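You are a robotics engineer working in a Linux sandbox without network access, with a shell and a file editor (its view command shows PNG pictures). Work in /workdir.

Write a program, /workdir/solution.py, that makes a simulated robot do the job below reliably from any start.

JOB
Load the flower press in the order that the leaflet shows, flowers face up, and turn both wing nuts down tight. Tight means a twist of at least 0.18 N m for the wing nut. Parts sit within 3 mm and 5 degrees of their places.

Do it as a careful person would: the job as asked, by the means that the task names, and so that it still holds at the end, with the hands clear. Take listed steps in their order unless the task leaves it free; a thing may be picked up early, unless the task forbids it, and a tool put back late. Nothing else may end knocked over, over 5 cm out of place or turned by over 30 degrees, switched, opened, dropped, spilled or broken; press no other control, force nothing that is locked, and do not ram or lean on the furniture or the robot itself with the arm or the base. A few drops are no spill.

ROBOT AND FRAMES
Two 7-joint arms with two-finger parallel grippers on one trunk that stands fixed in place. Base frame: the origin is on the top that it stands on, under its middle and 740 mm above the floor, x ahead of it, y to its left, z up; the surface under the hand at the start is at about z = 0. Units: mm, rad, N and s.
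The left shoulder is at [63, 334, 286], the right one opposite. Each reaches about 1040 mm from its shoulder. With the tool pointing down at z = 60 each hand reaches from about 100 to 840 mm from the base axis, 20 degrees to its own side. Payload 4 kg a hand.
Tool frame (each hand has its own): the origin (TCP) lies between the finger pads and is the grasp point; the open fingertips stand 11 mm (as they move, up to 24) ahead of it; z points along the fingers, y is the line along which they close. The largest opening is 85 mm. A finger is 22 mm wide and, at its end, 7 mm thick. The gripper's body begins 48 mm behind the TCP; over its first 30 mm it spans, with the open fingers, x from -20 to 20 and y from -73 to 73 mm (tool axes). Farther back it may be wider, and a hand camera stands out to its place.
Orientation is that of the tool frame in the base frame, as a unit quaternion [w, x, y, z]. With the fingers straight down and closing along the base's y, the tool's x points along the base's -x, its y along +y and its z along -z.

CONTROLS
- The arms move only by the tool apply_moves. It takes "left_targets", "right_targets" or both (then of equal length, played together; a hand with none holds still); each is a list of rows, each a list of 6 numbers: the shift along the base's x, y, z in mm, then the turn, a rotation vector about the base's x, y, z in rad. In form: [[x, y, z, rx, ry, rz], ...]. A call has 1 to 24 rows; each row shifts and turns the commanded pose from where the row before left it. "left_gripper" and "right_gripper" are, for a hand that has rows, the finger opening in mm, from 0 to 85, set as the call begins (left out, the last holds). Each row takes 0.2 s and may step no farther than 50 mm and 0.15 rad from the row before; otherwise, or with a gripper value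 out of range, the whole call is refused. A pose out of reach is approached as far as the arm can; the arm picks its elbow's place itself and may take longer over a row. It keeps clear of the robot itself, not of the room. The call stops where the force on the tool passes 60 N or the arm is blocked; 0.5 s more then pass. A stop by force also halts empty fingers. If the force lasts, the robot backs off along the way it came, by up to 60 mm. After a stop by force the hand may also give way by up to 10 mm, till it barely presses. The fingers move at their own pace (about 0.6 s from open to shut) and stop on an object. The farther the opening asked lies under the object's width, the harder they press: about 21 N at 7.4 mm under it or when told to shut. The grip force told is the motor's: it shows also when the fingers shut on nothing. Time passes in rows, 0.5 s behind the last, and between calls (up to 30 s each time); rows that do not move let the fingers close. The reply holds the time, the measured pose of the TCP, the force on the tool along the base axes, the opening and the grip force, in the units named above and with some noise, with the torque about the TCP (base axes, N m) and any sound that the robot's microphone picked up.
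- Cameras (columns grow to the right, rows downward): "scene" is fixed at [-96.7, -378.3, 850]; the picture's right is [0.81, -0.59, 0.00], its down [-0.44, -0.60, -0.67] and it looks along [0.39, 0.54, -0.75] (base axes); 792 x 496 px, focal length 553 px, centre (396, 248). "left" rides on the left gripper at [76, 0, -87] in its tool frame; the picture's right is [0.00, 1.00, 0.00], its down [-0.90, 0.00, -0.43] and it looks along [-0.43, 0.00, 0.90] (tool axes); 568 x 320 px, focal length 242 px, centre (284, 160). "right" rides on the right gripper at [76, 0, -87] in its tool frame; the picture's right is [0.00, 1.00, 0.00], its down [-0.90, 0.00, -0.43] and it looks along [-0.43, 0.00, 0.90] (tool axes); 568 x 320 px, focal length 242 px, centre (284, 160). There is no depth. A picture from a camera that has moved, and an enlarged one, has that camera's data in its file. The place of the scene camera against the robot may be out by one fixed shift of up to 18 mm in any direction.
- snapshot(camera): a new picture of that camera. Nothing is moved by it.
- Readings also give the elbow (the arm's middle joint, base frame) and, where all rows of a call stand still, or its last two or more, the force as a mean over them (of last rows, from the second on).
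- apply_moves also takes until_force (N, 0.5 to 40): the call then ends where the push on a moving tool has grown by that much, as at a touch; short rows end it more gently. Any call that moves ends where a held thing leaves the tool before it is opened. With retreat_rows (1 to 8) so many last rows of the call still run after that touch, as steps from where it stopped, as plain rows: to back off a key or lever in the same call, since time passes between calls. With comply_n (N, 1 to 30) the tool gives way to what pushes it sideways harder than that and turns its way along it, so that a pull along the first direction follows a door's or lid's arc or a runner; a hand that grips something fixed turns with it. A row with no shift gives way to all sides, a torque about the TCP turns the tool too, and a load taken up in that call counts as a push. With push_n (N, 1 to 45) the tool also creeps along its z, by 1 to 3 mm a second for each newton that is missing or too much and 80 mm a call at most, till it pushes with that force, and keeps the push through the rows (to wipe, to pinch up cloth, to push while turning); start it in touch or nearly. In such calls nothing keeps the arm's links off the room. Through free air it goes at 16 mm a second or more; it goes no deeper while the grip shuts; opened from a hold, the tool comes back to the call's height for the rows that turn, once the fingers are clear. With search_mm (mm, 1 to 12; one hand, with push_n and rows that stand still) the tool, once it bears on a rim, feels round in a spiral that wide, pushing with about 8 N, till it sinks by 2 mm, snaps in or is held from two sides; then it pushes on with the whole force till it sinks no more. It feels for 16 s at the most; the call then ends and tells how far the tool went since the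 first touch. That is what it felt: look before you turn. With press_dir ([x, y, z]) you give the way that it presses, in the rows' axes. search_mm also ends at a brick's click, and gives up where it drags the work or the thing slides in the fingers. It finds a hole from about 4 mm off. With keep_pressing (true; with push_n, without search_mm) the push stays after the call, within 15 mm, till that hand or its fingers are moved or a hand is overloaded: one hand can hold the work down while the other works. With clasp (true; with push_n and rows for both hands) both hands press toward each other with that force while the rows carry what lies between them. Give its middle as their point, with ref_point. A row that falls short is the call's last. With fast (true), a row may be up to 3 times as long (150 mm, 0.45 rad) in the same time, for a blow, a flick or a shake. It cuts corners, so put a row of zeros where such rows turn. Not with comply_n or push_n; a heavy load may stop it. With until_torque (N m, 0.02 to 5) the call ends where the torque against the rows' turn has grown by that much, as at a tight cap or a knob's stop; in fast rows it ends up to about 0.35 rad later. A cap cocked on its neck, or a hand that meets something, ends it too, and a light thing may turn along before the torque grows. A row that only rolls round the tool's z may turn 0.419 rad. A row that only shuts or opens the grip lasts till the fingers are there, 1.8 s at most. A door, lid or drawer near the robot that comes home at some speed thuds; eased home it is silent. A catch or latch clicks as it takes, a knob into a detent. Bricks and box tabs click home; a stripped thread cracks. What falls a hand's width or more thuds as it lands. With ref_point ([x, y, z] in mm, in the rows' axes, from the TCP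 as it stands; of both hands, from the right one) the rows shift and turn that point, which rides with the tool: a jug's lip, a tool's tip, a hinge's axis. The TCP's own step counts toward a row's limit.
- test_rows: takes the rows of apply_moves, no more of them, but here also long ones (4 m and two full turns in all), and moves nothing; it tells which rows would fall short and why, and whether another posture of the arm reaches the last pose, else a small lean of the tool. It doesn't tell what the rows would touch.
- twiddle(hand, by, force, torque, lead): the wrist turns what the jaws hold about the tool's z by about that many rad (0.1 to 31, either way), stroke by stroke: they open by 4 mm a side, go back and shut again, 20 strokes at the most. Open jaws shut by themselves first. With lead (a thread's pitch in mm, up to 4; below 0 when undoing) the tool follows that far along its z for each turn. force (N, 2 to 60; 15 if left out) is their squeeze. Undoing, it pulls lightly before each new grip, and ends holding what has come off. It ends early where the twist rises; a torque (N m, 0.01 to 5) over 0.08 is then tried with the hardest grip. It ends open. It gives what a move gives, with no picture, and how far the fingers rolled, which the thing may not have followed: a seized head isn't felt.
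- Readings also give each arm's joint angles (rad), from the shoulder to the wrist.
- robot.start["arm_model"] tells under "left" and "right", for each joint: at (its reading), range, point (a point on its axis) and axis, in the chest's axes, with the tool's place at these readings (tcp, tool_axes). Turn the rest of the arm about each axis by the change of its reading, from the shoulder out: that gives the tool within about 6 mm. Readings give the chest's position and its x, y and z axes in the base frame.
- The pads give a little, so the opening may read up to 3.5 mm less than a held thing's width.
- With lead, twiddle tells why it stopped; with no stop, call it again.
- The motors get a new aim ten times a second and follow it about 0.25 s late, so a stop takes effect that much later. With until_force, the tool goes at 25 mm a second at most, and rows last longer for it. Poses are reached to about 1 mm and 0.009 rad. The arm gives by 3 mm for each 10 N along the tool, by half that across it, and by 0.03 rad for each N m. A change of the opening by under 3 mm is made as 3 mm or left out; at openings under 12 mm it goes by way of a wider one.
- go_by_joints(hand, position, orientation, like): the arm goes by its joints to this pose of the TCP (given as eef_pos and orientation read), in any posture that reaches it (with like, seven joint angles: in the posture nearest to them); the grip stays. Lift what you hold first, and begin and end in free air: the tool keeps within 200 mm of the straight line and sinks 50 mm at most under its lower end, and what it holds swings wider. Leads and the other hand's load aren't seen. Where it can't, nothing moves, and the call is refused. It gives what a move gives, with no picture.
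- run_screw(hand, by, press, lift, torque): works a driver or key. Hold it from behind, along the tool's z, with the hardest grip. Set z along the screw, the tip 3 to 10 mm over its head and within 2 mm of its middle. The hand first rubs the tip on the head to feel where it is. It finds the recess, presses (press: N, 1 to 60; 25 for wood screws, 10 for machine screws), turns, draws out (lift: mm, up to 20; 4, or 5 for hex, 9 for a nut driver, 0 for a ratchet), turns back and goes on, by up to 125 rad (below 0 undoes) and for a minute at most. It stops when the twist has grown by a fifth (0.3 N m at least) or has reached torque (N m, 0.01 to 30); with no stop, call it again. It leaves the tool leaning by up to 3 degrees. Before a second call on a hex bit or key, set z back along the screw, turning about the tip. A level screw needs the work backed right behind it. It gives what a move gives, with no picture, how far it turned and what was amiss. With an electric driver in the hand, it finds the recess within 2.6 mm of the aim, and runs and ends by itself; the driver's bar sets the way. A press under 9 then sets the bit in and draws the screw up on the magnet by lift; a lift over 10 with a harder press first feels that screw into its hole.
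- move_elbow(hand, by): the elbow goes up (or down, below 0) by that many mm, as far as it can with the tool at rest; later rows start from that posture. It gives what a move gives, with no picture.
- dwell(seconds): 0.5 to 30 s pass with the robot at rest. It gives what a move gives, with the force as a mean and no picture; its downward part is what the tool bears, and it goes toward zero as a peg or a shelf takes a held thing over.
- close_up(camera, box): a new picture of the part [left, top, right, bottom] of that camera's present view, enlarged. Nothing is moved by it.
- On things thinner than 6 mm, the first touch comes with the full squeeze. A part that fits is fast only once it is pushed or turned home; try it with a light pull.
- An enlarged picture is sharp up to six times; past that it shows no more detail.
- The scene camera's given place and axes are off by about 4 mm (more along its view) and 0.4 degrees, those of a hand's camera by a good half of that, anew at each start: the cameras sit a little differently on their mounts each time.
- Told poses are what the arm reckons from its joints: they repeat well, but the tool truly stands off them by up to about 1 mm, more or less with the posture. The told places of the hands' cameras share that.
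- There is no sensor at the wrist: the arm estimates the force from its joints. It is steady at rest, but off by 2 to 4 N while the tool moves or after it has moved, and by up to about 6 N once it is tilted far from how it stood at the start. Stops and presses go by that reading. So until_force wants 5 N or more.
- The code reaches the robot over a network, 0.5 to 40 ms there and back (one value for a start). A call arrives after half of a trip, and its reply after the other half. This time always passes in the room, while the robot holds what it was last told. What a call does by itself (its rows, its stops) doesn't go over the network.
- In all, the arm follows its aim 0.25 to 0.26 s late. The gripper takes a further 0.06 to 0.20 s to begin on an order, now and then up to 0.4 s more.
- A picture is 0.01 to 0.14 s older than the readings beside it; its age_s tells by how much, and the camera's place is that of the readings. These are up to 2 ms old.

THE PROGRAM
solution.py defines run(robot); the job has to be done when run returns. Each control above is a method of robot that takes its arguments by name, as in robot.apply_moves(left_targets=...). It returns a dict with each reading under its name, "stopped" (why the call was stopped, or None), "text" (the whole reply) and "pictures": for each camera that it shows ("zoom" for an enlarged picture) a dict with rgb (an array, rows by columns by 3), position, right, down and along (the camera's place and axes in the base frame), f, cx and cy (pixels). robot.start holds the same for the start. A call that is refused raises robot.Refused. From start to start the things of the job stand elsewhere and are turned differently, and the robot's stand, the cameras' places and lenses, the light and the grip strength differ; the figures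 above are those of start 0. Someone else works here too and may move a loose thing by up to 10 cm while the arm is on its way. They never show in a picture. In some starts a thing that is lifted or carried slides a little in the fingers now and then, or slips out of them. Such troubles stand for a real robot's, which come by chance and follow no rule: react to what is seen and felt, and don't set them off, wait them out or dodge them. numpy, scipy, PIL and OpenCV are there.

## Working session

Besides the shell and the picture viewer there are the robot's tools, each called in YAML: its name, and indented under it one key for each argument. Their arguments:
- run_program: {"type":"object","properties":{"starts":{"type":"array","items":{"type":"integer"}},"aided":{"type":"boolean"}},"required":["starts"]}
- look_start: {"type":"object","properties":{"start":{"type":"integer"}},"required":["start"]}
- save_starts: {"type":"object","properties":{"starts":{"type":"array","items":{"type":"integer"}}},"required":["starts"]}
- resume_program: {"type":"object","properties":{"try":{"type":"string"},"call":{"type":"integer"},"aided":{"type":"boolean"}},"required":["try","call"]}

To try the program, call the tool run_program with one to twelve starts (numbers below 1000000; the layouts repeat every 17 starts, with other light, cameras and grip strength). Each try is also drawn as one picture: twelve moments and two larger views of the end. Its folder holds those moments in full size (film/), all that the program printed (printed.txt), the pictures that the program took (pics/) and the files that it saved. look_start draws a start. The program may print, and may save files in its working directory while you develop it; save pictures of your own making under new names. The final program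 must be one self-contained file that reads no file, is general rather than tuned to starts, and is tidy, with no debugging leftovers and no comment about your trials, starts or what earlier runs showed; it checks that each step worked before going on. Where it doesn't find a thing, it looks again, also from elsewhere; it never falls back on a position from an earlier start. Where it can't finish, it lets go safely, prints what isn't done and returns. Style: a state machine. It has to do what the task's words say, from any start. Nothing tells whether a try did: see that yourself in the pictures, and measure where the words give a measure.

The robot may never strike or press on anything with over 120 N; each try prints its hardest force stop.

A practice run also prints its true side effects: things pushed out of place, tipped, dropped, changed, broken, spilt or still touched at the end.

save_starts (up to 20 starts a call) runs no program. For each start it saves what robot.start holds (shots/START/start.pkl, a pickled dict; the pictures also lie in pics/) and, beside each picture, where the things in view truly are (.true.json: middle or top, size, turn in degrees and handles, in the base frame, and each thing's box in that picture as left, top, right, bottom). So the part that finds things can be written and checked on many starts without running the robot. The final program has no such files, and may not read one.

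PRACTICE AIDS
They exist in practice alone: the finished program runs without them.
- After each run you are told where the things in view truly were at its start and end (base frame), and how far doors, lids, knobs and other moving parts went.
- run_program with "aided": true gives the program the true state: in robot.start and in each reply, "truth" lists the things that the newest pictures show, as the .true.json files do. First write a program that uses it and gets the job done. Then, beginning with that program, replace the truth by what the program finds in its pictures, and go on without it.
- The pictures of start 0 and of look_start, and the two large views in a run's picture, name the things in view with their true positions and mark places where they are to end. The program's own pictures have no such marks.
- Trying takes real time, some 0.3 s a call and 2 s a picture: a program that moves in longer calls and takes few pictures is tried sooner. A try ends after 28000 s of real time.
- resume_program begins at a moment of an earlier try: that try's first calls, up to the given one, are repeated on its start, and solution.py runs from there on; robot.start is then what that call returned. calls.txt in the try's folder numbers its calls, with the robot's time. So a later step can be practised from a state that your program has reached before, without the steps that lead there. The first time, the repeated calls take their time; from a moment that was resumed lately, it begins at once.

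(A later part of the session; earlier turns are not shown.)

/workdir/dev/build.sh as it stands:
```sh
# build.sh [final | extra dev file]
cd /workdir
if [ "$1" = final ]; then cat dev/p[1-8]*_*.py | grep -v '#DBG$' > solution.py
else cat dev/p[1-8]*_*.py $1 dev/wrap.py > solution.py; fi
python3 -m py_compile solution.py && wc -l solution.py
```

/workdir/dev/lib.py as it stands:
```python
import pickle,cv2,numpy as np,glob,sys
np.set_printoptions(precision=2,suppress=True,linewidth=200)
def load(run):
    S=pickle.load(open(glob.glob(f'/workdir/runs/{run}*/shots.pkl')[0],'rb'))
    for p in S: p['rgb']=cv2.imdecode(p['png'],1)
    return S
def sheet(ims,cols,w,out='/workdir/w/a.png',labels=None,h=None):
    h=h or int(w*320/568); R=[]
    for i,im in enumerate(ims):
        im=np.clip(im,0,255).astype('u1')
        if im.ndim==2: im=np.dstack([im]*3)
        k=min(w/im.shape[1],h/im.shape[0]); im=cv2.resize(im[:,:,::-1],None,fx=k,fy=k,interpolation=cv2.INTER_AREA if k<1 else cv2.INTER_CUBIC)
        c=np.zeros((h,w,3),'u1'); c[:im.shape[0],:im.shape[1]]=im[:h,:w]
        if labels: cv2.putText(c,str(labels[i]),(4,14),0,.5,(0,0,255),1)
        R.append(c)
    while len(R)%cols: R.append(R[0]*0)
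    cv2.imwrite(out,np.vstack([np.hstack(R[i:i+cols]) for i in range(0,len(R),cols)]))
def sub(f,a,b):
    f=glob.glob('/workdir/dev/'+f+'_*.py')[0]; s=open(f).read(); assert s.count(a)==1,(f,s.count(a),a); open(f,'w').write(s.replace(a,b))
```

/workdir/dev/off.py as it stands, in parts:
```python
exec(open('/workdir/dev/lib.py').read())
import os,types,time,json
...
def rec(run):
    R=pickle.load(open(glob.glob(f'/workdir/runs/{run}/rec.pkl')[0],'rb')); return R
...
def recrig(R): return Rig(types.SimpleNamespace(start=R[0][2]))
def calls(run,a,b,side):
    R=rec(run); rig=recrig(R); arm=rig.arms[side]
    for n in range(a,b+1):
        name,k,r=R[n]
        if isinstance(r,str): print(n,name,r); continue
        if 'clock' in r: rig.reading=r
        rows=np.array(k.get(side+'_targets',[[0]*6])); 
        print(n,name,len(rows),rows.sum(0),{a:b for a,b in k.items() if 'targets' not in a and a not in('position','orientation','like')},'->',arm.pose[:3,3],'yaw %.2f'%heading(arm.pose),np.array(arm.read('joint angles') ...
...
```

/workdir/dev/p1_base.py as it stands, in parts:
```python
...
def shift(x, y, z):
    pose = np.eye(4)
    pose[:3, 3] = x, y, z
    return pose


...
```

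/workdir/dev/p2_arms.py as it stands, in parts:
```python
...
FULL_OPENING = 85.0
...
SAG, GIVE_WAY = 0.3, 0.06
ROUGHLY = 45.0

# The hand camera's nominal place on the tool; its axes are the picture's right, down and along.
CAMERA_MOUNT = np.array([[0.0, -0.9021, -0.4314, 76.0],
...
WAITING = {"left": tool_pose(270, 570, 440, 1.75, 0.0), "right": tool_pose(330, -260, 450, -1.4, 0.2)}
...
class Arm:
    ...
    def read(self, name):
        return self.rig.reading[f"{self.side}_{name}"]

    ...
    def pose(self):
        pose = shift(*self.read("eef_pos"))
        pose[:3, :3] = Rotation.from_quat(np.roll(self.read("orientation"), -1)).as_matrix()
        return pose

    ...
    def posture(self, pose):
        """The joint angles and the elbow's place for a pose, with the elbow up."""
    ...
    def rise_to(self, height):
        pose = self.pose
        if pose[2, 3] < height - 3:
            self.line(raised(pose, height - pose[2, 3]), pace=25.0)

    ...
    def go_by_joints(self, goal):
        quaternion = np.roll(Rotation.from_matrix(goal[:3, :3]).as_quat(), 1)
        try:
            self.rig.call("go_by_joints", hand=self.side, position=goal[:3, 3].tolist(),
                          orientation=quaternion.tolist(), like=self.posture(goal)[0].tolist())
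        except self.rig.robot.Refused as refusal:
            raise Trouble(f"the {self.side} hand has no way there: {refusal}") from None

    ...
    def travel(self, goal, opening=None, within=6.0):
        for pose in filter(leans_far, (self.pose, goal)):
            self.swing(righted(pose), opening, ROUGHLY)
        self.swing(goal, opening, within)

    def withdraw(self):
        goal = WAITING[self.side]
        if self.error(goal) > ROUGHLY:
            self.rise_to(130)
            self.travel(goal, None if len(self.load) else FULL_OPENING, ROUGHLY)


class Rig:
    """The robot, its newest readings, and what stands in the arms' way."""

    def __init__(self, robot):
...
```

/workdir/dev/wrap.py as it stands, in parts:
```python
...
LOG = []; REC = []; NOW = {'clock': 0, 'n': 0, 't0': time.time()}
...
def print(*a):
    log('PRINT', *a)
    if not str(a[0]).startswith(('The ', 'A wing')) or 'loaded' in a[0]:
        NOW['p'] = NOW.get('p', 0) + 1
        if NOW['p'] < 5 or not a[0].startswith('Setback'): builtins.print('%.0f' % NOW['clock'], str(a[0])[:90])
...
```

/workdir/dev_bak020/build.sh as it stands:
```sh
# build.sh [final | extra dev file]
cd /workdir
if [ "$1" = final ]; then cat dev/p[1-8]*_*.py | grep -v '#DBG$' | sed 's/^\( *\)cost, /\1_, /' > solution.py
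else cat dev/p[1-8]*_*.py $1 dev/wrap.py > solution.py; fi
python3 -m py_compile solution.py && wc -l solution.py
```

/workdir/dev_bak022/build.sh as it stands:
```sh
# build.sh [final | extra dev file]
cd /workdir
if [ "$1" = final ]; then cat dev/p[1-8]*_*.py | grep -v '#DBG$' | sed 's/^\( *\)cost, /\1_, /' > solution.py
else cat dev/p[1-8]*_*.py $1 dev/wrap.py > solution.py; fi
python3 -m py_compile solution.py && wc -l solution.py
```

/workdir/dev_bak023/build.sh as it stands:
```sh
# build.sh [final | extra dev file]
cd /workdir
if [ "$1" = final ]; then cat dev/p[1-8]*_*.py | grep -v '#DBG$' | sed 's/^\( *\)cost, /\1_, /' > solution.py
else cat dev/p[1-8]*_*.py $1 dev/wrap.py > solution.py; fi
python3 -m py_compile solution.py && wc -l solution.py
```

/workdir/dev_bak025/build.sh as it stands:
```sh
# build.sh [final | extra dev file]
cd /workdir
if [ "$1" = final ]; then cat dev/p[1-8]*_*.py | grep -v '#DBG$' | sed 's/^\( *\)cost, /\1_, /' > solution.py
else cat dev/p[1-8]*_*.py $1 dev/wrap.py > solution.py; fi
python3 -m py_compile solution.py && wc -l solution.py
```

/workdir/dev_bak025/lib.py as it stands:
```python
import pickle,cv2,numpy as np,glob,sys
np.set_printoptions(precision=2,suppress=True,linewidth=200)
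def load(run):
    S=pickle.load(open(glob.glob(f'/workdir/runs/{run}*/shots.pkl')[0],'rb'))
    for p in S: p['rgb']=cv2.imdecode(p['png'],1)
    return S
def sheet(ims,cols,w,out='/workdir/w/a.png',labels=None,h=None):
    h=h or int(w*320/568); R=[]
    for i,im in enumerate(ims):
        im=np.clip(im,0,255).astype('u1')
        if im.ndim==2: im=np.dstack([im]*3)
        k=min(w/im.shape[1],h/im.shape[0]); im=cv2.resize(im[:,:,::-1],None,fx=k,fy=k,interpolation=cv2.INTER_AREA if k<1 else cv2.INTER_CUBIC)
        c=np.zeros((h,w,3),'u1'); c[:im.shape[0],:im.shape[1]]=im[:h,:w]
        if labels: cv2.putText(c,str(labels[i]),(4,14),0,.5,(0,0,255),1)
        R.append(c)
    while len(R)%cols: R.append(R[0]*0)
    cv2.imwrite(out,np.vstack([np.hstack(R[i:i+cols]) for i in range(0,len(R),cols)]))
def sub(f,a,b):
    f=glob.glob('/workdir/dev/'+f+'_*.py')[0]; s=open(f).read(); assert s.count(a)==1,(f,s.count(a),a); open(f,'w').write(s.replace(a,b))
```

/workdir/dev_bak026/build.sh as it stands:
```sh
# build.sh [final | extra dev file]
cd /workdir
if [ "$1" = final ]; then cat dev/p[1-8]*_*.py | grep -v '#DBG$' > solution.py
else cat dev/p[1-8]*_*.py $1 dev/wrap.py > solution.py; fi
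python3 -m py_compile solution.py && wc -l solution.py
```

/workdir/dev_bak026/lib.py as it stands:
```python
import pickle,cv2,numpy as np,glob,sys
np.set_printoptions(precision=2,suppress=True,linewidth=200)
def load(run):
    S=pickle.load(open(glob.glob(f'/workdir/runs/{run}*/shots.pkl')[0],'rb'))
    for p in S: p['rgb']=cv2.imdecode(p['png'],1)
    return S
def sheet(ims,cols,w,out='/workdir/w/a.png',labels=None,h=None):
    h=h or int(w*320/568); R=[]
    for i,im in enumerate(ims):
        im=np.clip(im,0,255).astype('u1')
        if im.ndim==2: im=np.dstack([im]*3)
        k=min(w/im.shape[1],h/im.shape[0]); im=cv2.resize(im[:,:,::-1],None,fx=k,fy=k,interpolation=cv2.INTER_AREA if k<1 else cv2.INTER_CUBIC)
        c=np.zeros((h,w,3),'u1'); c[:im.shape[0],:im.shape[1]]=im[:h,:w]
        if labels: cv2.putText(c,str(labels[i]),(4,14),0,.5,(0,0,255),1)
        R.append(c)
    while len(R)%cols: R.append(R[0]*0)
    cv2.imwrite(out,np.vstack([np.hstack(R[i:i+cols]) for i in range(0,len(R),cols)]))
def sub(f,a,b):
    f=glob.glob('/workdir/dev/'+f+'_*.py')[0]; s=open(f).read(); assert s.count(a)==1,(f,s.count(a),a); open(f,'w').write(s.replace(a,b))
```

```bash
cd /workdir && python3 - <<'E'
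exec(open('dev/off.py').read())
for run in ['027_start141','027_start150','023_start33']:
    R=rec(run); print(run,R[0][2]['left_eef_pos'],R[0][2]['left_joint angles'])
    calls(run,1,14,'left')
print()
calls('027_start144',33,44,'right')
R=rec('027_start139'); rig=recrig(R)
for s,a in rig.arms.items(): print(s,a.posture(WAITING[s]),a.shoulder,a.upper,a.fore,a.wrist_to_tool)
print(R[0][2]['arm_model']['left']['range'])
E
```

```text
027_start141 [427.5, 335.6, 327.4] [2.115, -0.742, 1.312, 1.663, 0.714, 1.672, 2.342]
1 apply_moves 3 [ 0.   0.  52.6  0.   0.   0. ] {} -> [427.2 335.1 379.9] yaw 3.14 [ 2.13 -0.69  1.28  1.52  0.67  1.8   2.39] st 1.9 ["left joints allow a turn about the tool's z of: [0.873, -6.109]"]
2 apply_moves 1 [0 0 0 0 0 0] {} -> [427.3 335.2 379.4] yaw 3.14 [ 2.13 -0.69  1.28  1.52  0.67  1.8   2.39] st 1.9 ["right joints allow a turn about the tool's z of: [5.934, -0.698]"]
3 move_elbow 1 [0 0 0 0 0 0] {'hand': 'left', 'by': 200.0} -> [427.6 335.6 380. ] yaw -3.14 [ 2.25 -0.18  2.15  1.51  0.15  1.53  3.04] st 1.9 ['left hand out of reach, approached as far as the arm can: row 1']
4 apply_moves 7 [-14.1   56.3   10.86   0.     0.     0.92] {'left_gripper': 85.0} -> [413.  392.3 390.8] yaw -2.22 [ 2.16 -0.13  2.29  1.5   0.09  1.56  2.34] st 0.0 ["left joints allow a turn about the tool's z of: [0.698, -5.411]"]
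5 apply_moves 7 [-22.44  52.09  11.53   0.     0.     0.92] {'left_gripper': 85.0} -> [390.3 443.9 401.4] yaw -1.29 [ 2.09 -0.09  2.41  1.49  0.05  1.59  1.62] st 0.0 ["left joints allow a turn about the tool's z of: [1.396, -4.712]"]
6 apply_moves 7 [-30.42  46.88  12.39   0.     0.     0.93] {'left_gripper': 85.0} -> [360.6 490.9 414.1] yaw -0.37 [ 2.03 -0.06  2.54  1.46  0.03  1.63  0.88] st 0.0 ["left joints allow a turn about the tool's z of: [2.094, -3.84]"]
7 apply_moves 7 [-37.3   39.22  11.16   0.    -0.     0.93] {'left_gripper': 85.0} -> [323.2 529.9 424.9] yaw 0.56 [ 1.87 -0.03  2.55  1.45  0.03  1.66  0.13] st 0.0 ["left joints allow a turn about the tool's z of: [2.793, -3.142]"]
8 apply_moves 7 [-40.85  32.28  11.82  -0.01  -0.01   0.92] {'left_gripper': 85.0} -> [282.2 562.6 436.5] yaw 1.48 [ 1.69 -0.01  2.57  1.44  0.    1.7  -0.61] st 0.0 ["left joints allow a turn about the tool's z of: [3.665, -2.443]"]
9 apply_moves 2 [-12.2    7.4    3.5   -0.     0.     0.27] {'left_gripper': 85.0} -> [270.1 569.1 439.7] yaw 1.75 [ 1.64  0.    2.57  1.44 -0.    1.71 -0.82] st 0.0 ["left joints allow a turn about the tool's z of: [3.84, -2.094]"]
10 apply_moves 1 [0 0 0 0 0 0] {'right_gripper': 85.0} -> [270.2 569.  439.7] yaw 1.75 [ 1.64  0.    2.57  1.44 -0.    1.71 -0.82] st 0.0 ["right joints allow a turn about the tool's z of: [4.887, -2.094]"]
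11 apply_moves 1 [0 0 0 0 0 0] {'right_gripper': 85.0} -> [270.2 569.  439.7] yaw 1.75 [ 1.64  0.    2.57  1.44 -0.    1.71 -0.82] st 0.0 ["right joints allow a turn about the tool's z of: [4.014, -2.269]"]
12 apply_moves 1 [0 0 0 0 0 0] {'right_gripper': 85.0} -> [270.2 569.  439.7] yaw 1.75 [ 1.64  0.    2.57  1.44 -0.    1.71 -0.82] st 0.0 ["right joints allow a turn about the tool's z of: [3.142, -2.967]"]
13 apply_moves 1 [0 0 0 0 0 0] {'right_gripper': 85.0} -> [270.2 569.  439.7] yaw 1.75 [ 1.64  0.    2.57  1.44 -0.    1.71 -0.82] st 0.0 ["right joints allow a turn about the tool's z of: [2.269, -3.84]"]
14 apply_moves 1 [0 0 0 0 0 0] {'right_gripper': 85.0} -> [270.2 569.  439.7] yaw 1.75 [ 1.64  0.    2.57  1.44 -0.    1.71 -0.82] st 0.0 ["right joints allow a turn about the tool's z of: [1.396, -4.538]"]
027_start150 [428.6, 334.8, 322.5] [2.121, -0.738, 1.328, 1.674, 0.716, 1.656, 2.342]
1 apply_moves 3 [ 0.   0.  57.5  0.   0.   0. ] {} -> [429.  334.9 380.4] yaw -3.14 [ 2.13 -0.68  1.29  1.51  0.67  1.79  2.4 ] st 2.0 ["left joints allow a turn about the tool's z of: [0.873, -6.109]"]
2 apply_moves 1 [0 0 0 0 0 0] {} -> [429.1 335.  379.9] yaw -3.14 [ 2.13 -0.68  1.29  1.51  0.67  1.79  2.4 ] st 2.0 ["right joints allow a turn about the tool's z of: [5.934, -0.698]"]
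3 move_elbow 1 [0 0 0 0 0 0] {'hand': 'left', 'by': 200.0} -> [428.9 335.  380.1] yaw -3.14 [ 2.09 -0.27  1.84  1.51  0.26  1.56  2.9 ] st 2.0 ['left hand out of reach, approached as far as the arm can: row 1']
4 move_elbow 1 [0 0 0 0 0 0] {'hand': 'left', 'by': 200.0} -> [429.  334.6 379.9] yaw -3.14 [ 2.19 -0.21  2.05  1.51  0.18  1.54  3.  ] st 2.0 ['left hand out of reach, approached as far as the arm can: row 1']
5 apply_moves 7 [-14.68  57.02  11.37   0.     0.     0.93] {'left_gripper': 85.0} -> [414.4 391.7 391. ] yaw -2.21 [ 2.07 -0.15  2.15  1.5   0.12  1.56  2.29] st 0.0 ["left joints allow a turn about the tool's z of: [1.571, -5.411]"]
6 apply_moves 7 [-23.25  52.03  11.64   0.     0.     0.92] {'left_gripper': 85.0} -> [390.9 444.  403.3] yaw -1.29 [ 1.98 -0.09  2.28  1.49  0.07  1.59  1.59] st 0.0 ["left joints allow a turn about the tool's z of: [1.396, -4.712]"]
7 apply_moves 7 [-30.25  46.14  10.71  -0.     0.     0.93] {'left_gripper': 85.0} -> [360.4 489.5 413.9] yaw -0.36 [ 1.92 -0.06  2.42  1.47  0.04  1.62  0.87] st 0.0 ["left joints allow a turn about the tool's z of: [2.094, -3.84]"]
8 apply_moves 7 [-36.4   40.38  11.48   0.     0.     0.92] {'left_gripper': 85.0} -> [324.5 530.5 425.1] yaw 0.56 [ 1.76 -0.03  2.45  1.46  0.02  1.66  0.13] st 0.0 ["left joints allow a turn about the tool's z of: [2.793, -3.142]"]
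9 apply_moves 7 [-41.96  31.7   11.65   0.     0.     0.93] {'left_gripper': 85.0} -> [282.4 562.3 436.6] yaw 1.48 [ 1.59 -0.01  2.46  1.44  0.01  1.7  -0.62] st 0.0 ["left joints allow a turn about the tool's z of: [3.665, -2.443]"]
10 apply_moves 2 [-12.4    7.7    3.4    0.    -0.     0.27] {'left_gripper': 85.0} -> [269.9 569.7 439.9] yaw 1.75 [ 1.53  0.01  2.47  1.44 -0.01  1.71 -0.82] st 0.0 ["left joints allow a turn about the tool's z of: [3.84, -2.094]"]
11 apply_moves 1 [0 0 0 0 0 0] {'right_gripper': 85.0} -> [269.9 569.6 439.4] yaw 1.75 [ 1.53  0.01  2.47  1.44 -0.01  1.7  -0.82] st 0.0 ["right joints allow a turn about the tool's z of: [5.585, -1.571]"]
12 apply_moves 1 [0 0 0 0 0 0] {'right_gripper': 85.0} -> [269.9 569.6 439.4] yaw 1.75 [ 1.53  0.01  2.47  1.44 -0.01  1.7  -0.82] st 0.0 ["right joints allow a turn about the tool's z of: [4.014, -2.269]"]
13 apply_moves 1 [0 0 0 0 0 0] {'right_gripper': 85.0} -> [269.9 569.6 439.4] yaw 1.75 [ 1.53  0.01  2.47  1.44 -0.01  1.7  -0.82] st 0.0 ["right joints allow a turn about the tool's z of: [3.142, -2.967]"]
14 apply_moves 1 [0 0 0 0 0 0] {'right_gripper': 85.0} -> [269.9 569.7 439.4] yaw 1.75 [ 1.53  0.01  2.47  1.44 -0.01  1.7  -0.82] st 0.0 ["right joints allow a turn about the tool's z of: [2.269, -3.84]"]
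023_start33 [428.9, 334.4, 324.1] [2.124, -0.745, 1.318, 1.669, 0.721, 1.667, 2.332]
1 apply_moves 3 [ 0.   0.  55.9  0.   0.   0. ] {} -> [429.  334.8 380.6] yaw -3.14 [ 2.13 -0.69  1.28  1.51  0.68  1.8   2.39] st 2.0 ["left joints allow a turn about the tool's z of: [0.873, -6.109]"]
2 apply_moves 1 [0 0 0 0 0 0] {} -> [428.8 334.8 380.1] yaw -3.14 [ 2.13 -0.69  1.28  1.51  0.68  1.8   2.39] st 2.0 ["right joints allow a turn about the tool's z of: [6.109, -0.698]"]
3 move_elbow 1 [0 0 0 0 0 0] {'hand': 'left', 'by': 200.0} -> [428.8 333.9 379.9] yaw -3.14 [ 2.22 -0.19  2.09  1.51  0.17  1.53  3.01] st 2.0 ['left hand out of reach, approached as far as the arm can: row 1']
4 apply_moves 7 [-14.88  57.85  11.53  -0.     0.     0.93] {'left_gripper': 85.0} -> [414.2 391.8 392.3] yaw -2.22 [ 2.18 -0.13  2.3   1.5   0.1   1.56  2.33] st 0.0 ["left joints allow a turn about the tool's z of: [0.698, -5.411]"]
5 apply_moves 7 [-23.65  52.02  10.46  -0.     0.     0.93] {'left_gripper': 85.0} -> [390.3 444.4 402. ] yaw -1.29 [ 2.11 -0.09  2.44  1.49  0.05  1.59  1.62] st 0.0 ["left joints allow a turn about the tool's z of: [1.396, -4.712]"]
6 apply_moves 7 [-30.21  45.59  12.1    0.     0.     0.92] {'left_gripper': 85.0} -> [359.9 489.5 414. ] yaw -0.36 [ 1.97 -0.06  2.48  1.47  0.04  1.63  0.88] st 0.0 ["left joints allow a turn about the tool's z of: [2.094, -3.84]"]
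7 apply_moves 7 [-36.18  40.14  11.43   0.01  -0.     0.92] {'left_gripper': 85.0} -> [324.2 529.8 424.8] yaw 0.56 [ 1.81 -0.03  2.49  1.46  0.02  1.66  0.13] st 0.0 ["left joints allow a turn about the tool's z of: [2.793, -3.142]"]
8 apply_moves 7 [-41.69  32.33  11.96  -0.    -0.     0.93] {'left_gripper': 85.0} -> [281.9 562.2 437.3] yaw 1.49 [ 1.64 -0.01  2.51  1.44 -0.    1.7  -0.61] st 0.0 ["left joints allow a turn about the tool's z of: [3.665, -2.443]"]
9 apply_moves 2 [-11.9    7.8    2.7    0.     0.     0.26] {'left_gripper': 85.0} -> [269.9 569.8 439.9] yaw 1.75 [ 1.58  0.    2.52  1.44 -0.01  1.71 -0.82] st 0.0 ["left joints allow a turn about the tool's z of: [3.84, -2.094]"]
10 move_elbow 1 [0 0 0 0 0 0] {'hand': 'right', 'by': 200.0} -> [270.2 569.8 439.7] yaw 1.74 [ 1.59  0.    2.52  1.44 -0.01  1.71 -0.82] st 0.0 ['right hand out of reach, approached as far as the arm can: row 1']
11 apply_moves 1 [0 0 0 0 0 0] {'right_gripper': 85.0} -> [270.2 569.8 439.7] yaw 1.74 [ 1.59  0.    2.51  1.44 -0.01  1.71 -0.82] st 0.0 ["right joints allow a turn about the tool's z of: [5.236, -1.396]"]
12 apply_moves 1 [0 0 0 0 0 0] {'right_gripper': 85.0} -> [270.1 569.8 439.7] yaw 1.74 [ 1.59  0.    2.51  1.44 -0.01  1.71 -0.82] st 0.0 ["right joints allow a turn about the tool's z of: [4.189, -2.269]"]
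13 apply_moves 1 [0 0 0 0 0 0] {'right_gripper': 85.0} -> [270.2 569.8 439.7] yaw 1.74 [ 1.58  0.    2.51  1.44 -0.01  1.71 -0.82] st 0.0 ["right joints allow a turn about the tool's z of: [3.316, -2.967]"]
14 apply_moves 1 [0 0 0 0 0 0] {'right_gripper': 85.0} -> [270.1 569.8 439.7] yaw 1.74 [ 1.58  0.    2.51  1.44 -0.01  1.71 -0.82] st 0.0 ["right joints allow a turn about the tool's z of: [2.269, -3.84]"]

33 snapshot 1 [0 0 0 0 0 0] {'camera': 'left'} -> [ 414.3 -352.   283.7] yaw -3.14 [-2.26 -0.81 -1.27  1.76 -0.77  1.66 -2.11] st 2.1 ['taken']
34 apply_moves 1 [0 0 0 0 0 0] {'left_gripper': 85.0} -> [ 330.4 -260.   449.4] yaw -1.40 [-2.12  0.04 -2.54  1.46  0.22  1.76 -1.79] st 0.0 ["left joints allow a turn about the tool's z of: [2.618, -5.585]"]
35 apply_moves 1 [0 0 0 0 0 0] {'left_gripper': 85.0} -> [ 330.4 -260.   449.4] yaw -1.40 [-2.12  0.04 -2.54  1.46  0.22  1.76 -1.79] st 0.0 ["left joints allow a turn about the tool's z of: [2.269, -5.061]"]
36 apply_moves 1 [0 0 0 0 0 0] {'left_gripper': 85.0} -> [ 330.4 -260.   449.4] yaw -1.40 [-2.12  0.04 -2.54  1.46  0.22  1.76 -1.79] st 0.0 ["left joints allow a turn about the tool's z of: [2.618, -4.538]"]
37 apply_moves 1 [0 0 0 0 0 0] {'left_gripper': 85.0} -> [ 330.4 -259.9  449.4] yaw -1.40 [-2.12  0.04 -2.54  1.46  0.22  1.76 -1.79] st 0.0 ["left joints allow a turn about the tool's z of: [3.142, -3.84]"]
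38 apply_moves 1 [0 0 0 0 0 0] {'left_gripper': 85.0} -> [ 330.4 -260.   449.4] yaw -1.40 [-2.12  0.04 -2.54  1.46  0.22  1.76 -1.79] st 0.0 ["left joints allow a turn about the tool's z of: [3.665, -2.269]"]
39 apply_moves 1 [0 0 0 0 0 0] {'left_gripper': 85.0} -> [ 330.4 -260.   449.4] yaw -1.40 [-2.12  0.04 -2.54  1.46  0.22  1.76 -1.79] st 0.0 ["left joints allow a turn about the tool's z of: [3.84, -2.094]"]
40 apply_moves 7 [  40.51  155.4  -199.08    0.14    0.03    0.02] {'right_gripper': 85.0} -> [ 370.5 -104.7  250.6] yaw -1.39 [-2.08 -0.3  -2.55  1.73 -0.12  1.18 -1.83] st 0.0 ["right joints allow a turn about the tool's z of: [2.269, -5.061]"]
41 move_elbow 1 [0 0 0 0 0 0] {'hand': 'right', 'by': 200.0} -> [ 370.5 -104.8  250.8] yaw -1.39 [-2.46 -0.26 -3.04  1.75  0.03  1.16 -1.99] st 0.0 ['right hand out of reach, approached as far as the arm can: row 1']
42 apply_moves 3 [  6.    74.3  -85.8    0.06   0.01   0.01] {'right_gripper': 85.0} -> [377.  -30.  164.9] yaw -1.38 [-2.12 -0.49 -2.68  1.75 -0.26  0.96 -1.84] st 0.0 ["right joints allow a turn about the tool's z of: [1.92, -5.061]"]
43 move_elbow 1 [0 0 0 0 0 0] {'hand': 'right', 'by': 200.0} -> [376.5 -30.4 164.9] yaw -1.38 [-2.29 -0.46 -2.92  1.76 -0.12  0.93 -1.96] st 0.0 ['right hand out of reach, approached as far as the arm can: row 1']
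44 snapshot 1 [0 0 0 0 0 0] {'camera': 'right'} -> [376.5 -30.4 164.9] yaw -1.38 [-2.29 -0.46 -2.92  1.76 -0.12  0.93 -1.96] st 0.0 ['taken']
left (array([-0.85,  0.02,  0.  ,  1.42,  0.  ,  1.71, -0.9 ]), array([ 64.85, 335.67, 706.41])) [ 59.8 329.9 285.7] 420.7758785862136 314.40593187788295 309.5
right (array([ 0.47, -0.05,  0.  ,  1.47,  0.2 ,  1.78, -1.83]), array([  41.79, -339.16,  706.09])) [  59.8 -330.1  285.7] 420.87188074282176 314.502925264615 309.5003231016084
[[-3.05433, 3.05433], [-2.19911, 2.19911], [-3.05433, 3.05433], [0.03491, 2.53073], [-3.05433, 3.05433], [-2.04204, 2.04204], [-3.05433, 3.05433]]
```

```bash
cd /workdir && python3 - <<'E'
exec(open('dev/lib.py').read())
sub('p2','''            self.travel(goal, None if len(self.load) else FULL_OPENING, ROUGHLY)
''','''            self.travel(goal, None if len(self.load) else FULL_OPENING, ROUGHLY)
            if abs(self.read("joint angles")[2]) > WOUND_UP:
                # The upper arm stands upright here, so it can unwind while the elbow and the hand stay.
                with contextlib.suppress(Trouble):
                    self.go_by_joints(goal)
''')
sub('p2','ROUGHLY = 45.0\n','ROUGHLY = 45.0\nWOUND_UP = 1.2\n')
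E
cat > dev/t_unwind.py <<'E'

def run(robot):
    rig=Rig(robot)
    for s,a in rig.arms.items():
        builtins.print(s,np.round(a.read('joint angles'),2),a.read('elbow'))
        a.rise_to(380)
    for s,a in rig.arms.items():
        t=rig.reading['clock']
        a.withdraw()
        builtins.print(s,np.round(a.read('joint angles'),2),a.read('elbow'),a.pose[:3,3],rig.reading['clock']-t)
    builtins.print('\n'.join(LOG))
E
sh dev/build.sh dev/t_unwind.py
python3 - <<'E'
import pickle,glob
for n in range(17):
    s=pickle.load(open(f'/workdir/shots/{n}/start.pkl','rb')); print(n,s['left_eef_pos'],s['left_joint angles'][:3],s['right_eef_pos'],s['right_joint angles'][:3])
E
```

```text
2216 solution.py
0 [479.2, 404.0, 328.3] [0.644, 0.482, 1.306] [445.9, -112.3, 286.0] [0.103, 0.405, -0.602]
1 [484.8, 245.4, 242.8] [-0.452, 0.55, -1.014] [441.2, -129.9, 336.6] [0.026, 0.358, -0.667]
2 [379.1, 261.4, 324.1] [2.204, -0.675, 1.236] [449.2, -98.1, 243.7] [0.208, 0.445, -0.485]
3 [424.4, 176.1, 249.1] [-0.126, 0.346, -0.698] [422.8, -181.1, 264.0] [-0.241, 0.358, -0.852]
4 [456.2, 57.3, 247.3] [0.368, 0.485, -0.365] [479.2, -404.5, 301.8] [0.634, 0.489, 1.269]
5 [540.6, 451.2, 273.4] [0.29, 0.583, 0.942] [375.2, -26.5, 313.5] [0.7, 0.316, -0.087]
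6 [494.7, 298.2, 291.2] [-0.658, 0.616, -1.262] [438.5, -138.5, 256.1] [0.024, 0.391, -0.623]
7 [419.4, 188.6, 262.6] [-0.284, 0.354, -0.885] [482.2, -251.7, 302.7] [-0.579, 0.623, -1.333]
8 [537.8, 77.3, 332.2] [0.284, 0.604, -0.428] [465.7, -419.6, 321.9] [0.641, 0.466, 1.332]
9 [414.2, 199.5, 314.8] [-0.188, 0.232, -0.674] [409.9, -207.9, 346.3] [-0.508, 0.302, -1.119]
10 [496.9, 509.2, 245.4] [0.042, 0.487, 0.674] [376.2, -18.0, 263.0] [0.73, 0.363, -0.066]
11 [455.3, 67.4, 262.5] [0.297, 0.469, -0.449] [348.8, -299.6, 348.2] [1.897, -0.557, 1.131]
12 [478.0, 260.3, 307.7] [-0.63, 0.731, -1.531] [449.5, -97.2, 308.1] [0.173, 0.408, -0.553]
13 [482.7, 250.5, 289.3] [-0.583, 0.672, -1.381] [438.6, -139.6, 344.7] [-0.033, 0.346, -0.717]
14 [446.3, 309.9, 279.4] [-0.833, 0.771, -1.642] [456.7, -54.4, 279.7] [0.452, 0.454, -0.243]
15 [394.9, 235.9, 344.2] [-0.363, 0.14, -0.728] [449.5, -95.1, 245.3] [0.185, 0.457, -0.534]
16 [457.7, 386.5, 281.3] [0.379, 0.281, 0.686] [456.6, -53.5, 255.3] [0.387, 0.482, -0.347]
```

run_program:
  starts: [141,144,150,33,32]
  aided: true

```text
start 141: the program ran to its end; ended at 35 s after 17 calls; force stops 0; side effects: none; picture: runs/028_start141/film.png
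truly, at the start (base frame, mm): press base middle [323.0, 128.0, 30.0], turned -81.0 degrees; vent card middle [401.0, -136.0, 14.0], turned -84.0 degrees; violet blotter middle [198.0, 458.0, 14.0], turned -91.0 degrees; felt pad middle [374.0, 453.0, 14.0], turned -91.0 degrees; daisy blotter middle [313.0, -145.0, 14.0], turned -84.0 degrees; vent card middle [286.0, 455.0, 14.0], turned -91.0 degrees; top board middle [541.0, -203.0, 27.0], turned 110.0 degrees; wing nut middle [184.0, 194.0, 11.0], turned -169.0 degrees; wing nut middle [172.0, 102.0, 11.0], turned 116.0 degrees; slatted rest middle [401.0, -136.0, 6.0], turned -84.0 degrees; flower press leaflet middle [615.0, 200.0, 133.0], turned -79.0 degrees; slatted rest middle [286.0, 455.0, 6.0], turned -91.0 degrees
truly, at the end (base frame, mm): press base middle [323.0, 128.0, 30.0], turned -81.0 degrees; vent card middle [401.0, -136.0, 14.0], turned -84.0 degrees; violet blotter middle [198.0, 458.0, 14.0], turned -91.0 degrees; felt pad middle [374.0, 453.0, 14.0], turned -91.0 degrees; daisy blotter middle [313.0, -145.0, 14.0], turned -84.0 degrees; vent card middle [286.0, 455.0, 14.0], turned -91.0 degrees; top board middle [541.0, -203.0, 27.0], turned 110.0 degrees; wing nut middle [184.0, 194.0, 11.0], turned -169.0 degrees; wing nut middle [172.0, 102.0, 11.0], turned 116.0 degrees; slatted rest middle [286.0, 455.0, 6.0], turned -91.0 degrees
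left [ 2.12 -0.74  1.31  1.66  0.71  1.67  2.34] [212.8, 564.0, 600.0]
right [ 0.24  0.43 -0.48  1.43  0.2   1.33  2.41] [229.0, -295.0, 669.1]
left [ 0.35 -0.02  1.2   1.44  0.01  1.7  -0.89] [61.0, 340.1, 706.8] [269.7 571.  439.2] 20.2
right [ 0.7  -0.06  0.22  1.47  0.2   1.78 -1.84] [46.0, -348.9, 706.1] [ 330.4 -260.   450.4] 12.000000000000004

start 144: the program ran to its end; ended at 28 s after 12 calls; force stops 0; side effects: none; picture: runs/028_start144/film.png
truly, at the start (base frame, mm): press base middle [377.0, -30.0, 30.0], turned -79.0 degrees; vent card middle [415.0, -331.0, 14.0], turned -69.0 degrees; violet blotter middle [183.0, 211.0, 14.0], turned -58.0 degrees; felt pad middle [331.0, 305.0, 14.0], turned -58.0 degrees; daisy blotter middle [333.0, -363.0, 14.0], turned -69.0 degrees; vent card middle [257.0, 258.0, 14.0], turned -58.0 degrees; top board middle [521.0, -323.0, 29.0], turned 105.0 degrees; wing nut middle [266.0, -133.0, 11.0], turned 12.0 degrees; wing nut middle [202.0, 38.0, 11.0], turned 134.0 degrees; slatted rest middle [415.0, -331.0, 6.0], turned -69.0 degrees; flower press leaflet middle [650.0, 23.0, 133.0], turned -79.0 degrees; slatted rest middle [257.0, 258.0, 6.0], turned -58.0 degrees
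truly, at the end (base frame, mm): press base middle [377.0, -30.0, 30.0], turned -79.0 degrees; vent card middle [415.0, -331.0, 14.0], turned -69.0 degrees; violet blotter middle [183.0, 211.0, 14.0], turned -58.0 degrees; felt pad middle [331.0, 305.0, 14.0], turned -58.0 degrees; daisy blotter middle [333.0, -363.0, 14.0], turned -69.0 degrees; vent card middle [257.0, 258.0, 14.0], turned -58.0 degrees; top board middle [521.0, -323.0, 29.0], turned 105.0 degrees; wing nut middle [266.0, -133.0, 11.0], turned 12.0 degrees; wing nut middle [202.0, 38.0, 11.0], turned 134.0 degrees
left [ 0.75  0.34 -0.01  1.55  0.    1.25  2.37] [164.8, 239.0, 683.1]
right [-2.26 -0.81 -1.27  1.76 -0.77  1.66 -2.11] [250.0, -84.9, 570.9]
left [ 0.06 -0.01  0.92  1.44  0.    1.71 -0.89] [63.1, 337.8, 707.1] [270.1 569.2 441.1] 10.5
right [-1.58  0.05 -2.06  1.45  0.25  1.77 -1.84] [44.9, -346.0, 706.0] [ 329.9 -260.   449.4] 14.499999999999998

start 150: the program ran to its end; ended at 35 s after 17 calls; force stops 0; side effects: none; picture: runs/028_start150/film.png
truly, at the start (base frame, mm): press base middle [341.0, 146.0, 30.0], turned -79.0 degrees; vent card middle [308.0, -157.0, 14.0], turned -72.0 degrees; violet blotter middle [195.0, 423.0, 14.0], turned -72.0 degrees; felt pad middle [362.0, 478.0, 14.0], turned -72.0 degrees; daisy blotter middle [224.0, -184.0, 14.0], turned -72.0 degrees; vent card middle [278.0, 450.0, 14.0], turned -72.0 degrees; top board middle [379.0, -154.0, 29.0], turned 107.0 degrees; wing nut middle [173.0, 74.0, 11.0], turned 40.0 degrees; wing nut middle [238.0, 32.0, 11.0], turned -95.0 degrees; slatted rest middle [308.0, -157.0, 6.0], turned -72.0 degrees; flower press leaflet middle [615.0, 200.0, 133.0], turned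 -79.0 degrees; slatted rest middle [278.0, 450.0, 6.0], turned -72.0 degrees
truly, at the end (base frame, mm): press base middle [341.0, 146.0, 30.0], turned -79.0 degrees; vent card middle [308.0, -157.0, 14.0], turned -72.0 degrees; violet blotter middle [195.0, 423.0, 14.0], turned -72.0 degrees; felt pad middle [362.0, 478.0, 14.0], turned -72.0 degrees; daisy blotter middle [224.0, -184.0, 14.0], turned -72.0 degrees; vent card middle [278.0, 450.0, 14.0], turned -72.0 degrees; top board middle [379.0, -154.0, 29.0], turned 107.0 degrees; wing nut middle [173.0, 74.0, 11.0], turned 40.0 degrees; wing nut middle [238.0, 32.0, 11.0], turned -95.0 degrees
left [ 2.12 -0.74  1.33  1.67  0.72  1.66  2.34] [213.9, 562.3, 601.0]
right [ 0.33  0.47 -0.38  1.49  0.18  1.21  2.4 ] [242.1, -274.0, 661.0]
left [ 0.38 -0.02  1.23  1.44  0.02  1.71 -0.9 ] [60.9, 340.1, 707.0] [270.  570.8 439.7] 21.1
right [ 0.48 -0.05  0.02  1.47  0.19  1.78 -1.82] [43.9, -344.1, 706.0] [ 330.2 -259.7  450.6] 10.600000000000001

start 33: the program ran to its end; ended at 35 s after 17 calls; force stops 0; side effects: none; picture: runs/028_start33/film.png
truly, at the start (base frame, mm): press base middle [333.0, 142.0, 30.0], turned -84.0 degrees; vent card middle [425.0, -119.0, 14.0], turned -76.0 degrees; violet blotter middle [223.0, 433.0, 14.0], turned -86.0 degrees; felt pad middle [398.0, 445.0, 14.0], turned -86.0 degrees; daisy blotter middle [340.0, -141.0, 14.0], turned -76.0 degrees; vent card middle [311.0, 439.0, 14.0], turned -86.0 degrees; top board middle [558.0, -115.0, 28.0], turned -37.0 degrees; wing nut middle [192.0, -44.0, 11.0], turned -172.0 degrees; wing nut middle [147.0, 133.0, 11.0], turned 38.0 degrees; slatted rest middle [425.0, -119.0, 6.0], turned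 -76.0 degrees; flower press leaflet middle [615.0, 200.0, 133.0], turned -79.0 degrees; slatted rest middle [311.0, 439.0, 6.0], turned -86.0 degrees
truly, at the end (base frame, mm): press base middle [333.0, 142.0, 30.0], turned -84.0 degrees; vent card middle [425.0, -119.0, 14.0], turned -76.0 degrees; violet blotter middle [223.0, 433.0, 14.0], turned -86.0 degrees; felt pad middle [398.0, 445.0, 14.0], turned -86.0 degrees; daisy blotter middle [340.0, -141.0, 14.0], turned -76.0 degrees; vent card middle [311.0, 439.0, 14.0], turned -86.0 degrees; top board middle [558.0, -115.0, 28.0], turned -37.0 degrees; wing nut middle [192.0, -44.0, 11.0], turned -172.0 degrees; wing nut middle [147.0, 133.0, 11.0], turned 38.0 degrees
left [ 2.12 -0.74  1.32  1.67  0.72  1.67  2.33] [216.1, 564.2, 598.9]
right [ 0.21  0.62 -0.49  1.21  0.28  1.38  2.47] [298.8, -285.9, 629.9]
left [ 0.3  -0.02  1.16  1.44  0.02  1.7  -0.9 ] [58.0, 340.1, 706.9] [269.7 569.9 440.1] 20.2
right [ 0.61 -0.05  0.14  1.47  0.2   1.78 -1.83] [47.0, -346.0, 706.0] [ 330.  -259.5  450.3] 11.800000000000004

start 32: the program ran to its end; ended at 26 s after 15 calls; force stops 0; side effects: none; picture: runs/028_start32/film.png
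truly, at the start (base frame, mm): press base middle [124.0, 59.0, 30.0], turned -41.0 degrees; vent card middle [372.0, -157.0, 14.0], turned -101.0 degrees; violet blotter middle [214.0, 379.0, 14.0], turned -57.0 degrees; felt pad middle [362.0, 474.0, 14.0], turned -57.0 degrees; daisy blotter middle [286.0, -142.0, 14.0], turned -100.0 degrees; vent card middle [288.0, 426.0, 14.0], turned -57.0 degrees; top board middle [449.0, -168.0, 29.0], turned 67.0 degrees; wing nut middle [204.0, 125.0, 11.0], turned 107.0 degrees; wing nut middle [264.0, 60.0, 11.0], turned -39.0 degrees; flower press leaflet middle [615.0, 200.0, 133.0], turned -79.0 degrees; slatted rest middle [373.0, -158.0, 6.0], turned -100.0 degrees; slatted rest middle [288.0, 426.0, 6.0], turned -57.0 degrees
truly, at the end (base frame, mm): press base middle [124.0, 59.0, 30.0], turned -41.0 degrees; vent card middle [372.0, -157.0, 14.0], turned -101.0 degrees; violet blotter middle [214.0, 379.0, 14.0], turned -57.0 degrees; felt pad middle [362.0, 474.0, 14.0], turned -57.0 degrees; daisy blotter middle [286.0, -142.0, 14.0], turned -100.0 degrees; vent card middle [288.0, 426.0, 14.0], turned -57.0 degrees; top board middle [449.0, -168.0, 29.0], turned 67.0 degrees; wing nut middle [204.0, 125.0, 11.0], turned 107.0 degrees; wing nut middle [264.0, 60.0, 11.0], turned -39.0 degrees
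left [-0.49  0.5  -1.12  1.38  0.44  1.53  2.54] [228.2, 430.1, 658.9]
right [ 0.2   0.37 -0.47  1.39  0.17  1.43  2.48] [207.0, -306.9, 679.9]
left [-0.45  0.01  0.42  1.42 -0.    1.71 -0.89] [63.8, 338.0, 707.0] [270.3 569.7 440.2] 12.8
right [ 0.36 -0.04 -0.09  1.46  0.19  1.78 -1.82] [44.0, -342.1, 706.0] [ 330.5 -260.3  450.1] 10.6
```

```bash
cd /workdir && cat > dev/t_unwind.py <<'E'

def run(robot):
    rig=Rig(robot)
    for s,a in rig.arms.items():
        a.rise_to(380)
    for s,a in rig.arms.items():
        a.travel(WAITING[s],85,45)
    for s,a in rig.arms.items():
        builtins.print(s,np.round(a.read('joint angles'),2),a.read('elbow'))
        for d in ((140,0,-60),(0,0,0)):
            t=rig.reading['clock']
            g=shift(*d)@WAITING[s]
            try:
                if d[0]: a.go_by_joints(g)
                else: a.travel(g)
            except Trouble as e: builtins.print(e)
            builtins.print('   ',np.round(a.read('joint angles'),2),a.posture(g)[0],a.read('elbow'),rig.reading['clock']-t)
E
sh dev/build.sh dev/t_unwind.py
```

```text
2222 solution.py
```

run_program:
  starts: [141,144,2,11]
  aided: true

```text
start 141: the program ran to its end; ended at 37 s after 19 calls; force stops 0; side effects: none; picture: runs/029_start141/film.png
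truly, at the start (base frame, mm): press base middle [323.0, 128.0, 30.0], turned -81.0 degrees; vent card middle [401.0, -136.0, 14.0], turned -84.0 degrees; violet blotter middle [198.0, 458.0, 14.0], turned -91.0 degrees; felt pad middle [374.0, 453.0, 14.0], turned -91.0 degrees; daisy blotter middle [313.0, -145.0, 14.0], turned -84.0 degrees; vent card middle [286.0, 455.0, 14.0], turned -91.0 degrees; top board middle [541.0, -203.0, 27.0], turned 110.0 degrees; wing nut middle [184.0, 194.0, 11.0], turned -169.0 degrees; wing nut middle [172.0, 102.0, 11.0], turned 116.0 degrees; slatted rest middle [401.0, -136.0, 6.0], turned -84.0 degrees; flower press leaflet middle [615.0, 200.0, 133.0], turned -79.0 degrees; slatted rest middle [286.0, 455.0, 6.0], turned -91.0 degrees
truly, at the end (base frame, mm): press base middle [323.0, 128.0, 30.0], turned -81.0 degrees; vent card middle [401.0, -136.0, 14.0], turned -84.0 degrees; violet blotter middle [198.0, 458.0, 14.0], turned -91.0 degrees; felt pad middle [374.0, 453.0, 14.0], turned -91.0 degrees; daisy blotter middle [313.0, -145.0, 14.0], turned -84.0 degrees; vent card middle [286.0, 455.0, 14.0], turned -91.0 degrees; top board middle [541.0, -203.0, 27.0], turned 110.0 degrees; wing nut middle [184.0, 194.0, 11.0], turned -169.0 degrees; wing nut middle [172.0, 102.0, 11.0], turned 116.0 degrees; slatted rest middle [286.0, 455.0, 6.0], turned -91.0 degrees
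left [ 1.6   0.    2.52  1.43  0.    1.71 -0.83] [76.9, 325.9, 707.1]
    [-0.57  0.26  0.05  1.32 -0.01  1.56 -1.13] [-0.6   0.26  0.    1.31  0.    1.56 -1.15] [149.1, 392.9, 691.9] 7.200000000000003
    [-0.72  0.01  0.14  1.42 -0.    1.7  -0.89] [-0.85  0.02  0.    1.42  0.    1.71 -0.9 ] [60.9, 337.9, 706.9] 1.2999999999999972
right [ 0.4  -0.05 -0.06  1.47  0.2   1.78 -1.82] [42.9, -343.1, 706.1]
    [ 0.32  0.26  0.    1.31  0.2   1.6  -1.71] [ 0.32  0.25  0.    1.32  0.2   1.6  -1.71] [163.0, -302.1, 693.0] 1.6000000000000014
    [ 0.4  -0.05 -0.06  1.46  0.19  1.78 -1.82] [ 0.47 -0.05  0.    1.47  0.2   1.78 -1.83] [42.9, -342.9, 706.0] 1.5

start 144: the program ran to its end; ended at 35 s after 15 calls; force stops 0; side effects: none; picture: runs/029_start144/film.png
truly, at the start (base frame, mm): press base middle [377.0, -30.0, 30.0], turned -79.0 degrees; vent card middle [415.0, -331.0, 14.0], turned -69.0 degrees; violet blotter middle [183.0, 211.0, 14.0], turned -58.0 degrees; felt pad middle [331.0, 305.0, 14.0], turned -58.0 degrees; daisy blotter middle [333.0, -363.0, 14.0], turned -69.0 degrees; vent card middle [257.0, 258.0, 14.0], turned -58.0 degrees; top board middle [521.0, -323.0, 29.0], turned 105.0 degrees; wing nut middle [266.0, -133.0, 11.0], turned 12.0 degrees; wing nut middle [202.0, 38.0, 11.0], turned 134.0 degrees; slatted rest middle [415.0, -331.0, 6.0], turned -69.0 degrees; flower press leaflet middle [650.0, 23.0, 133.0], turned -79.0 degrees; slatted rest middle [257.0, 258.0, 6.0], turned -58.0 degrees
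truly, at the end (base frame, mm): press base middle [377.0, -30.0, 30.0], turned -79.0 degrees; vent card middle [415.0, -331.0, 14.0], turned -69.0 degrees; violet blotter middle [183.0, 211.0, 14.0], turned -58.0 degrees; felt pad middle [331.0, 305.0, 14.0], turned -58.0 degrees; daisy blotter middle [333.0, -363.0, 14.0], turned -69.0 degrees; vent card middle [257.0, 258.0, 14.0], turned -58.0 degrees; top board middle [521.0, -323.0, 29.0], turned 105.0 degrees; wing nut middle [266.0, -133.0, 11.0], turned 12.0 degrees; wing nut middle [202.0, 38.0, 11.0], turned 134.0 degrees
left [ 0.06 -0.01  0.92  1.44  0.01  1.71 -0.89] [61.0, 338.0, 707.0]
    [-0.58  0.26  0.03  1.31 -0.    1.56 -1.14] [-0.6   0.26  0.    1.32  0.    1.56 -1.15] [148.9, 394.9, 691.9] 3.200000000000003
    [-0.73  0.01  0.13  1.42 -0.    1.7  -0.88] [-0.85  0.02  0.    1.42  0.    1.71 -0.9 ] [61.0, 338.0, 707.0] 1.5999999999999979
right [-2.12  0.04 -2.54  1.45  0.22  1.77 -1.79] [39.0, -332.2, 706.0]
    [ 0.28  0.26 -0.04  1.31  0.21  1.61 -1.72] [ 0.32  0.25  0.    1.32  0.2   1.6  -1.71] [163.9, -305.0, 693.2] 7.300000000000001
    [ 0.36 -0.04 -0.09  1.46  0.19  1.78 -1.82] [ 0.47 -0.05  0.    1.47  0.2   1.78 -1.83] [44.0, -342.1, 706.0] 2.0

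start 2: the program ran to its end; ended at 37 s after 20 calls; force stops 0; side effects: none; picture: runs/029_start2/film.png
truly, at the start (base frame, mm): press base middle [341.0, 146.0, 30.0], turned -79.0 degrees; vent card middle [424.0, -114.0, 14.0], turned -84.0 degrees; violet blotter middle [186.0, 400.0, 14.0], turned -62.0 degrees; felt pad middle [341.0, 484.0, 14.0], turned -62.0 degrees; daisy blotter middle [336.0, -123.0, 14.0], turned -84.0 degrees; vent card middle [264.0, 442.0, 14.0], turned -62.0 degrees; top board middle [560.0, -105.0, 25.0], turned 130.0 degrees; wing nut middle [182.0, 83.0, 11.0], turned 151.0 degrees; wing nut middle [214.0, -16.0, 11.0], turned 72.0 degrees; slatted rest middle [424.0, -114.0, 6.0], turned -84.0 degrees; flower press leaflet middle [615.0, 199.0, 133.0], turned -79.0 degrees; slatted rest middle [264.0, 442.0, 6.0], turned -62.0 degrees
truly, at the end (base frame, mm): press base middle [341.0, 146.0, 30.0], turned -79.0 degrees; vent card middle [424.0, -114.0, 14.0], turned -84.0 degrees; violet blotter middle [186.0, 400.0, 14.0], turned -62.0 degrees; felt pad middle [341.0, 484.0, 14.0], turned -62.0 degrees; daisy blotter middle [336.0, -123.0, 14.0], turned -84.0 degrees; vent card middle [264.0, 442.0, 14.0], turned -62.0 degrees; top board middle [560.0, -105.0, 25.0], turned 130.0 degrees; wing nut middle [182.0, 83.0, 11.0], turned 151.0 degrees; wing nut middle [214.0, -16.0, 11.0], turned 72.0 degrees
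left [ 0.5  -0.03  1.33  1.44  0.04  1.71 -0.91] [59.1, 342.1, 707.2]
    [-0.57  0.26  0.04  1.31 -0.01  1.56 -1.13] [-0.6   0.26  0.    1.31  0.    1.56 -1.15] [149.9, 394.0, 692.0] 4.099999999999998
    [-0.72  0.02  0.14  1.42 -0.    1.71 -0.9 ] [-0.85  0.02  0.    1.42  0.    1.71 -0.9 ] [63.1, 339.8, 707.1] 2.1000000000000014
right [ 0.72 -0.06  0.24  1.48  0.22  1.78 -1.85] [47.0, -348.8, 705.7]
    [ 0.32  0.26  0.01  1.32  0.2   1.6  -1.71] [ 0.32  0.25  0.    1.32  0.2   1.6  -1.71] [162.0, -300.7, 693.2] 2.0
    [ 0.41 -0.05 -0.05  1.47  0.2   1.78 -1.83] [ 0.47 -0.05  0.    1.47  0.2   1.78 -1.83] [43.2, -343.0, 705.9] 1.3999999999999986

start 11: the program ran to its end; ended at 34 s after 19 calls; force stops 0; side effects: none; picture: runs/029_start11/film.png
truly, at the start (base frame, mm): press base middle [299.0, -19.0, 30.0], turned -65.0 degrees; vent card middle [406.0, -274.0, 14.0], turned -76.0 degrees; violet blotter middle [215.0, 222.0, 14.0], turned -63.0 degrees; felt pad middle [373.0, 301.0, 14.0], turned -63.0 degrees; daisy blotter middle [320.0, -296.0, 14.0], turned -76.0 degrees; vent card middle [294.0, 261.0, 14.0], turned -63.0 degrees; top board middle [491.0, -253.0, 29.0], turned -76.0 degrees; wing nut middle [174.0, 127.0, 11.0], turned 102.0 degrees; wing nut middle [156.0, -65.0, 11.0], turned -50.0 degrees; flower press leaflet middle [615.0, 58.0, 133.0], turned -79.0 degrees; slatted rest middle [406.0, -274.0, 6.0], turned -76.0 degrees; slatted rest middle [294.0, 261.0, 6.0], turned -63.0 degrees
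truly, at the end (base frame, mm): press base middle [299.0, -19.0, 30.0], turned -65.0 degrees; vent card middle [406.0, -274.0, 14.0], turned -76.0 degrees; violet blotter middle [215.0, 222.0, 14.0], turned -63.0 degrees; felt pad middle [373.0, 301.0, 14.0], turned -63.0 degrees; daisy blotter middle [320.0, -296.0, 14.0], turned -76.0 degrees; vent card middle [294.0, 261.0, 14.0], turned -63.0 degrees; top board middle [491.0, -253.0, 29.0], turned -76.0 degrees; wing nut middle [174.0, 127.0, 11.0], turned 102.0 degrees; wing nut middle [156.0, -65.0, 11.0], turned -50.0 degrees; teal letter middle [136.0, 586.0, 42.0], turned -83.0 degrees; wooden bird middle [295.0, 659.0, 22.0], turned -67.0 degrees
left [-0.35  0.    0.51  1.43 -0.    1.71 -0.88] [63.0, 338.2, 707.1]
    [-0.58  0.26  0.03  1.31 -0.01  1.56 -1.14] [-0.6   0.26  0.    1.31  0.    1.56 -1.15] [149.1, 394.9, 692.1] 2.0
    [-0.73  0.01  0.13  1.42 -0.    1.71 -0.89] [-0.85  0.02  0.    1.42  0.    1.71 -0.9 ] [61.2, 339.2, 706.8] 2.099999999999998
right [ 0.61 -0.05  0.14  1.47  0.2   1.78 -1.84] [46.8, -345.9, 705.9]
    [ 0.32  0.26  0.01  1.31  0.2   1.6  -1.71] [ 0.32  0.25  0.    1.32  0.2   1.6  -1.71] [164.2, -302.0, 693.0] 1.5999999999999979
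    [ 0.4  -0.05 -0.06  1.47  0.2   1.78 -1.83] [ 0.47 -0.05  0.    1.47  0.2   1.78 -1.83] [42.1, -344.0, 705.9] 1.5
```

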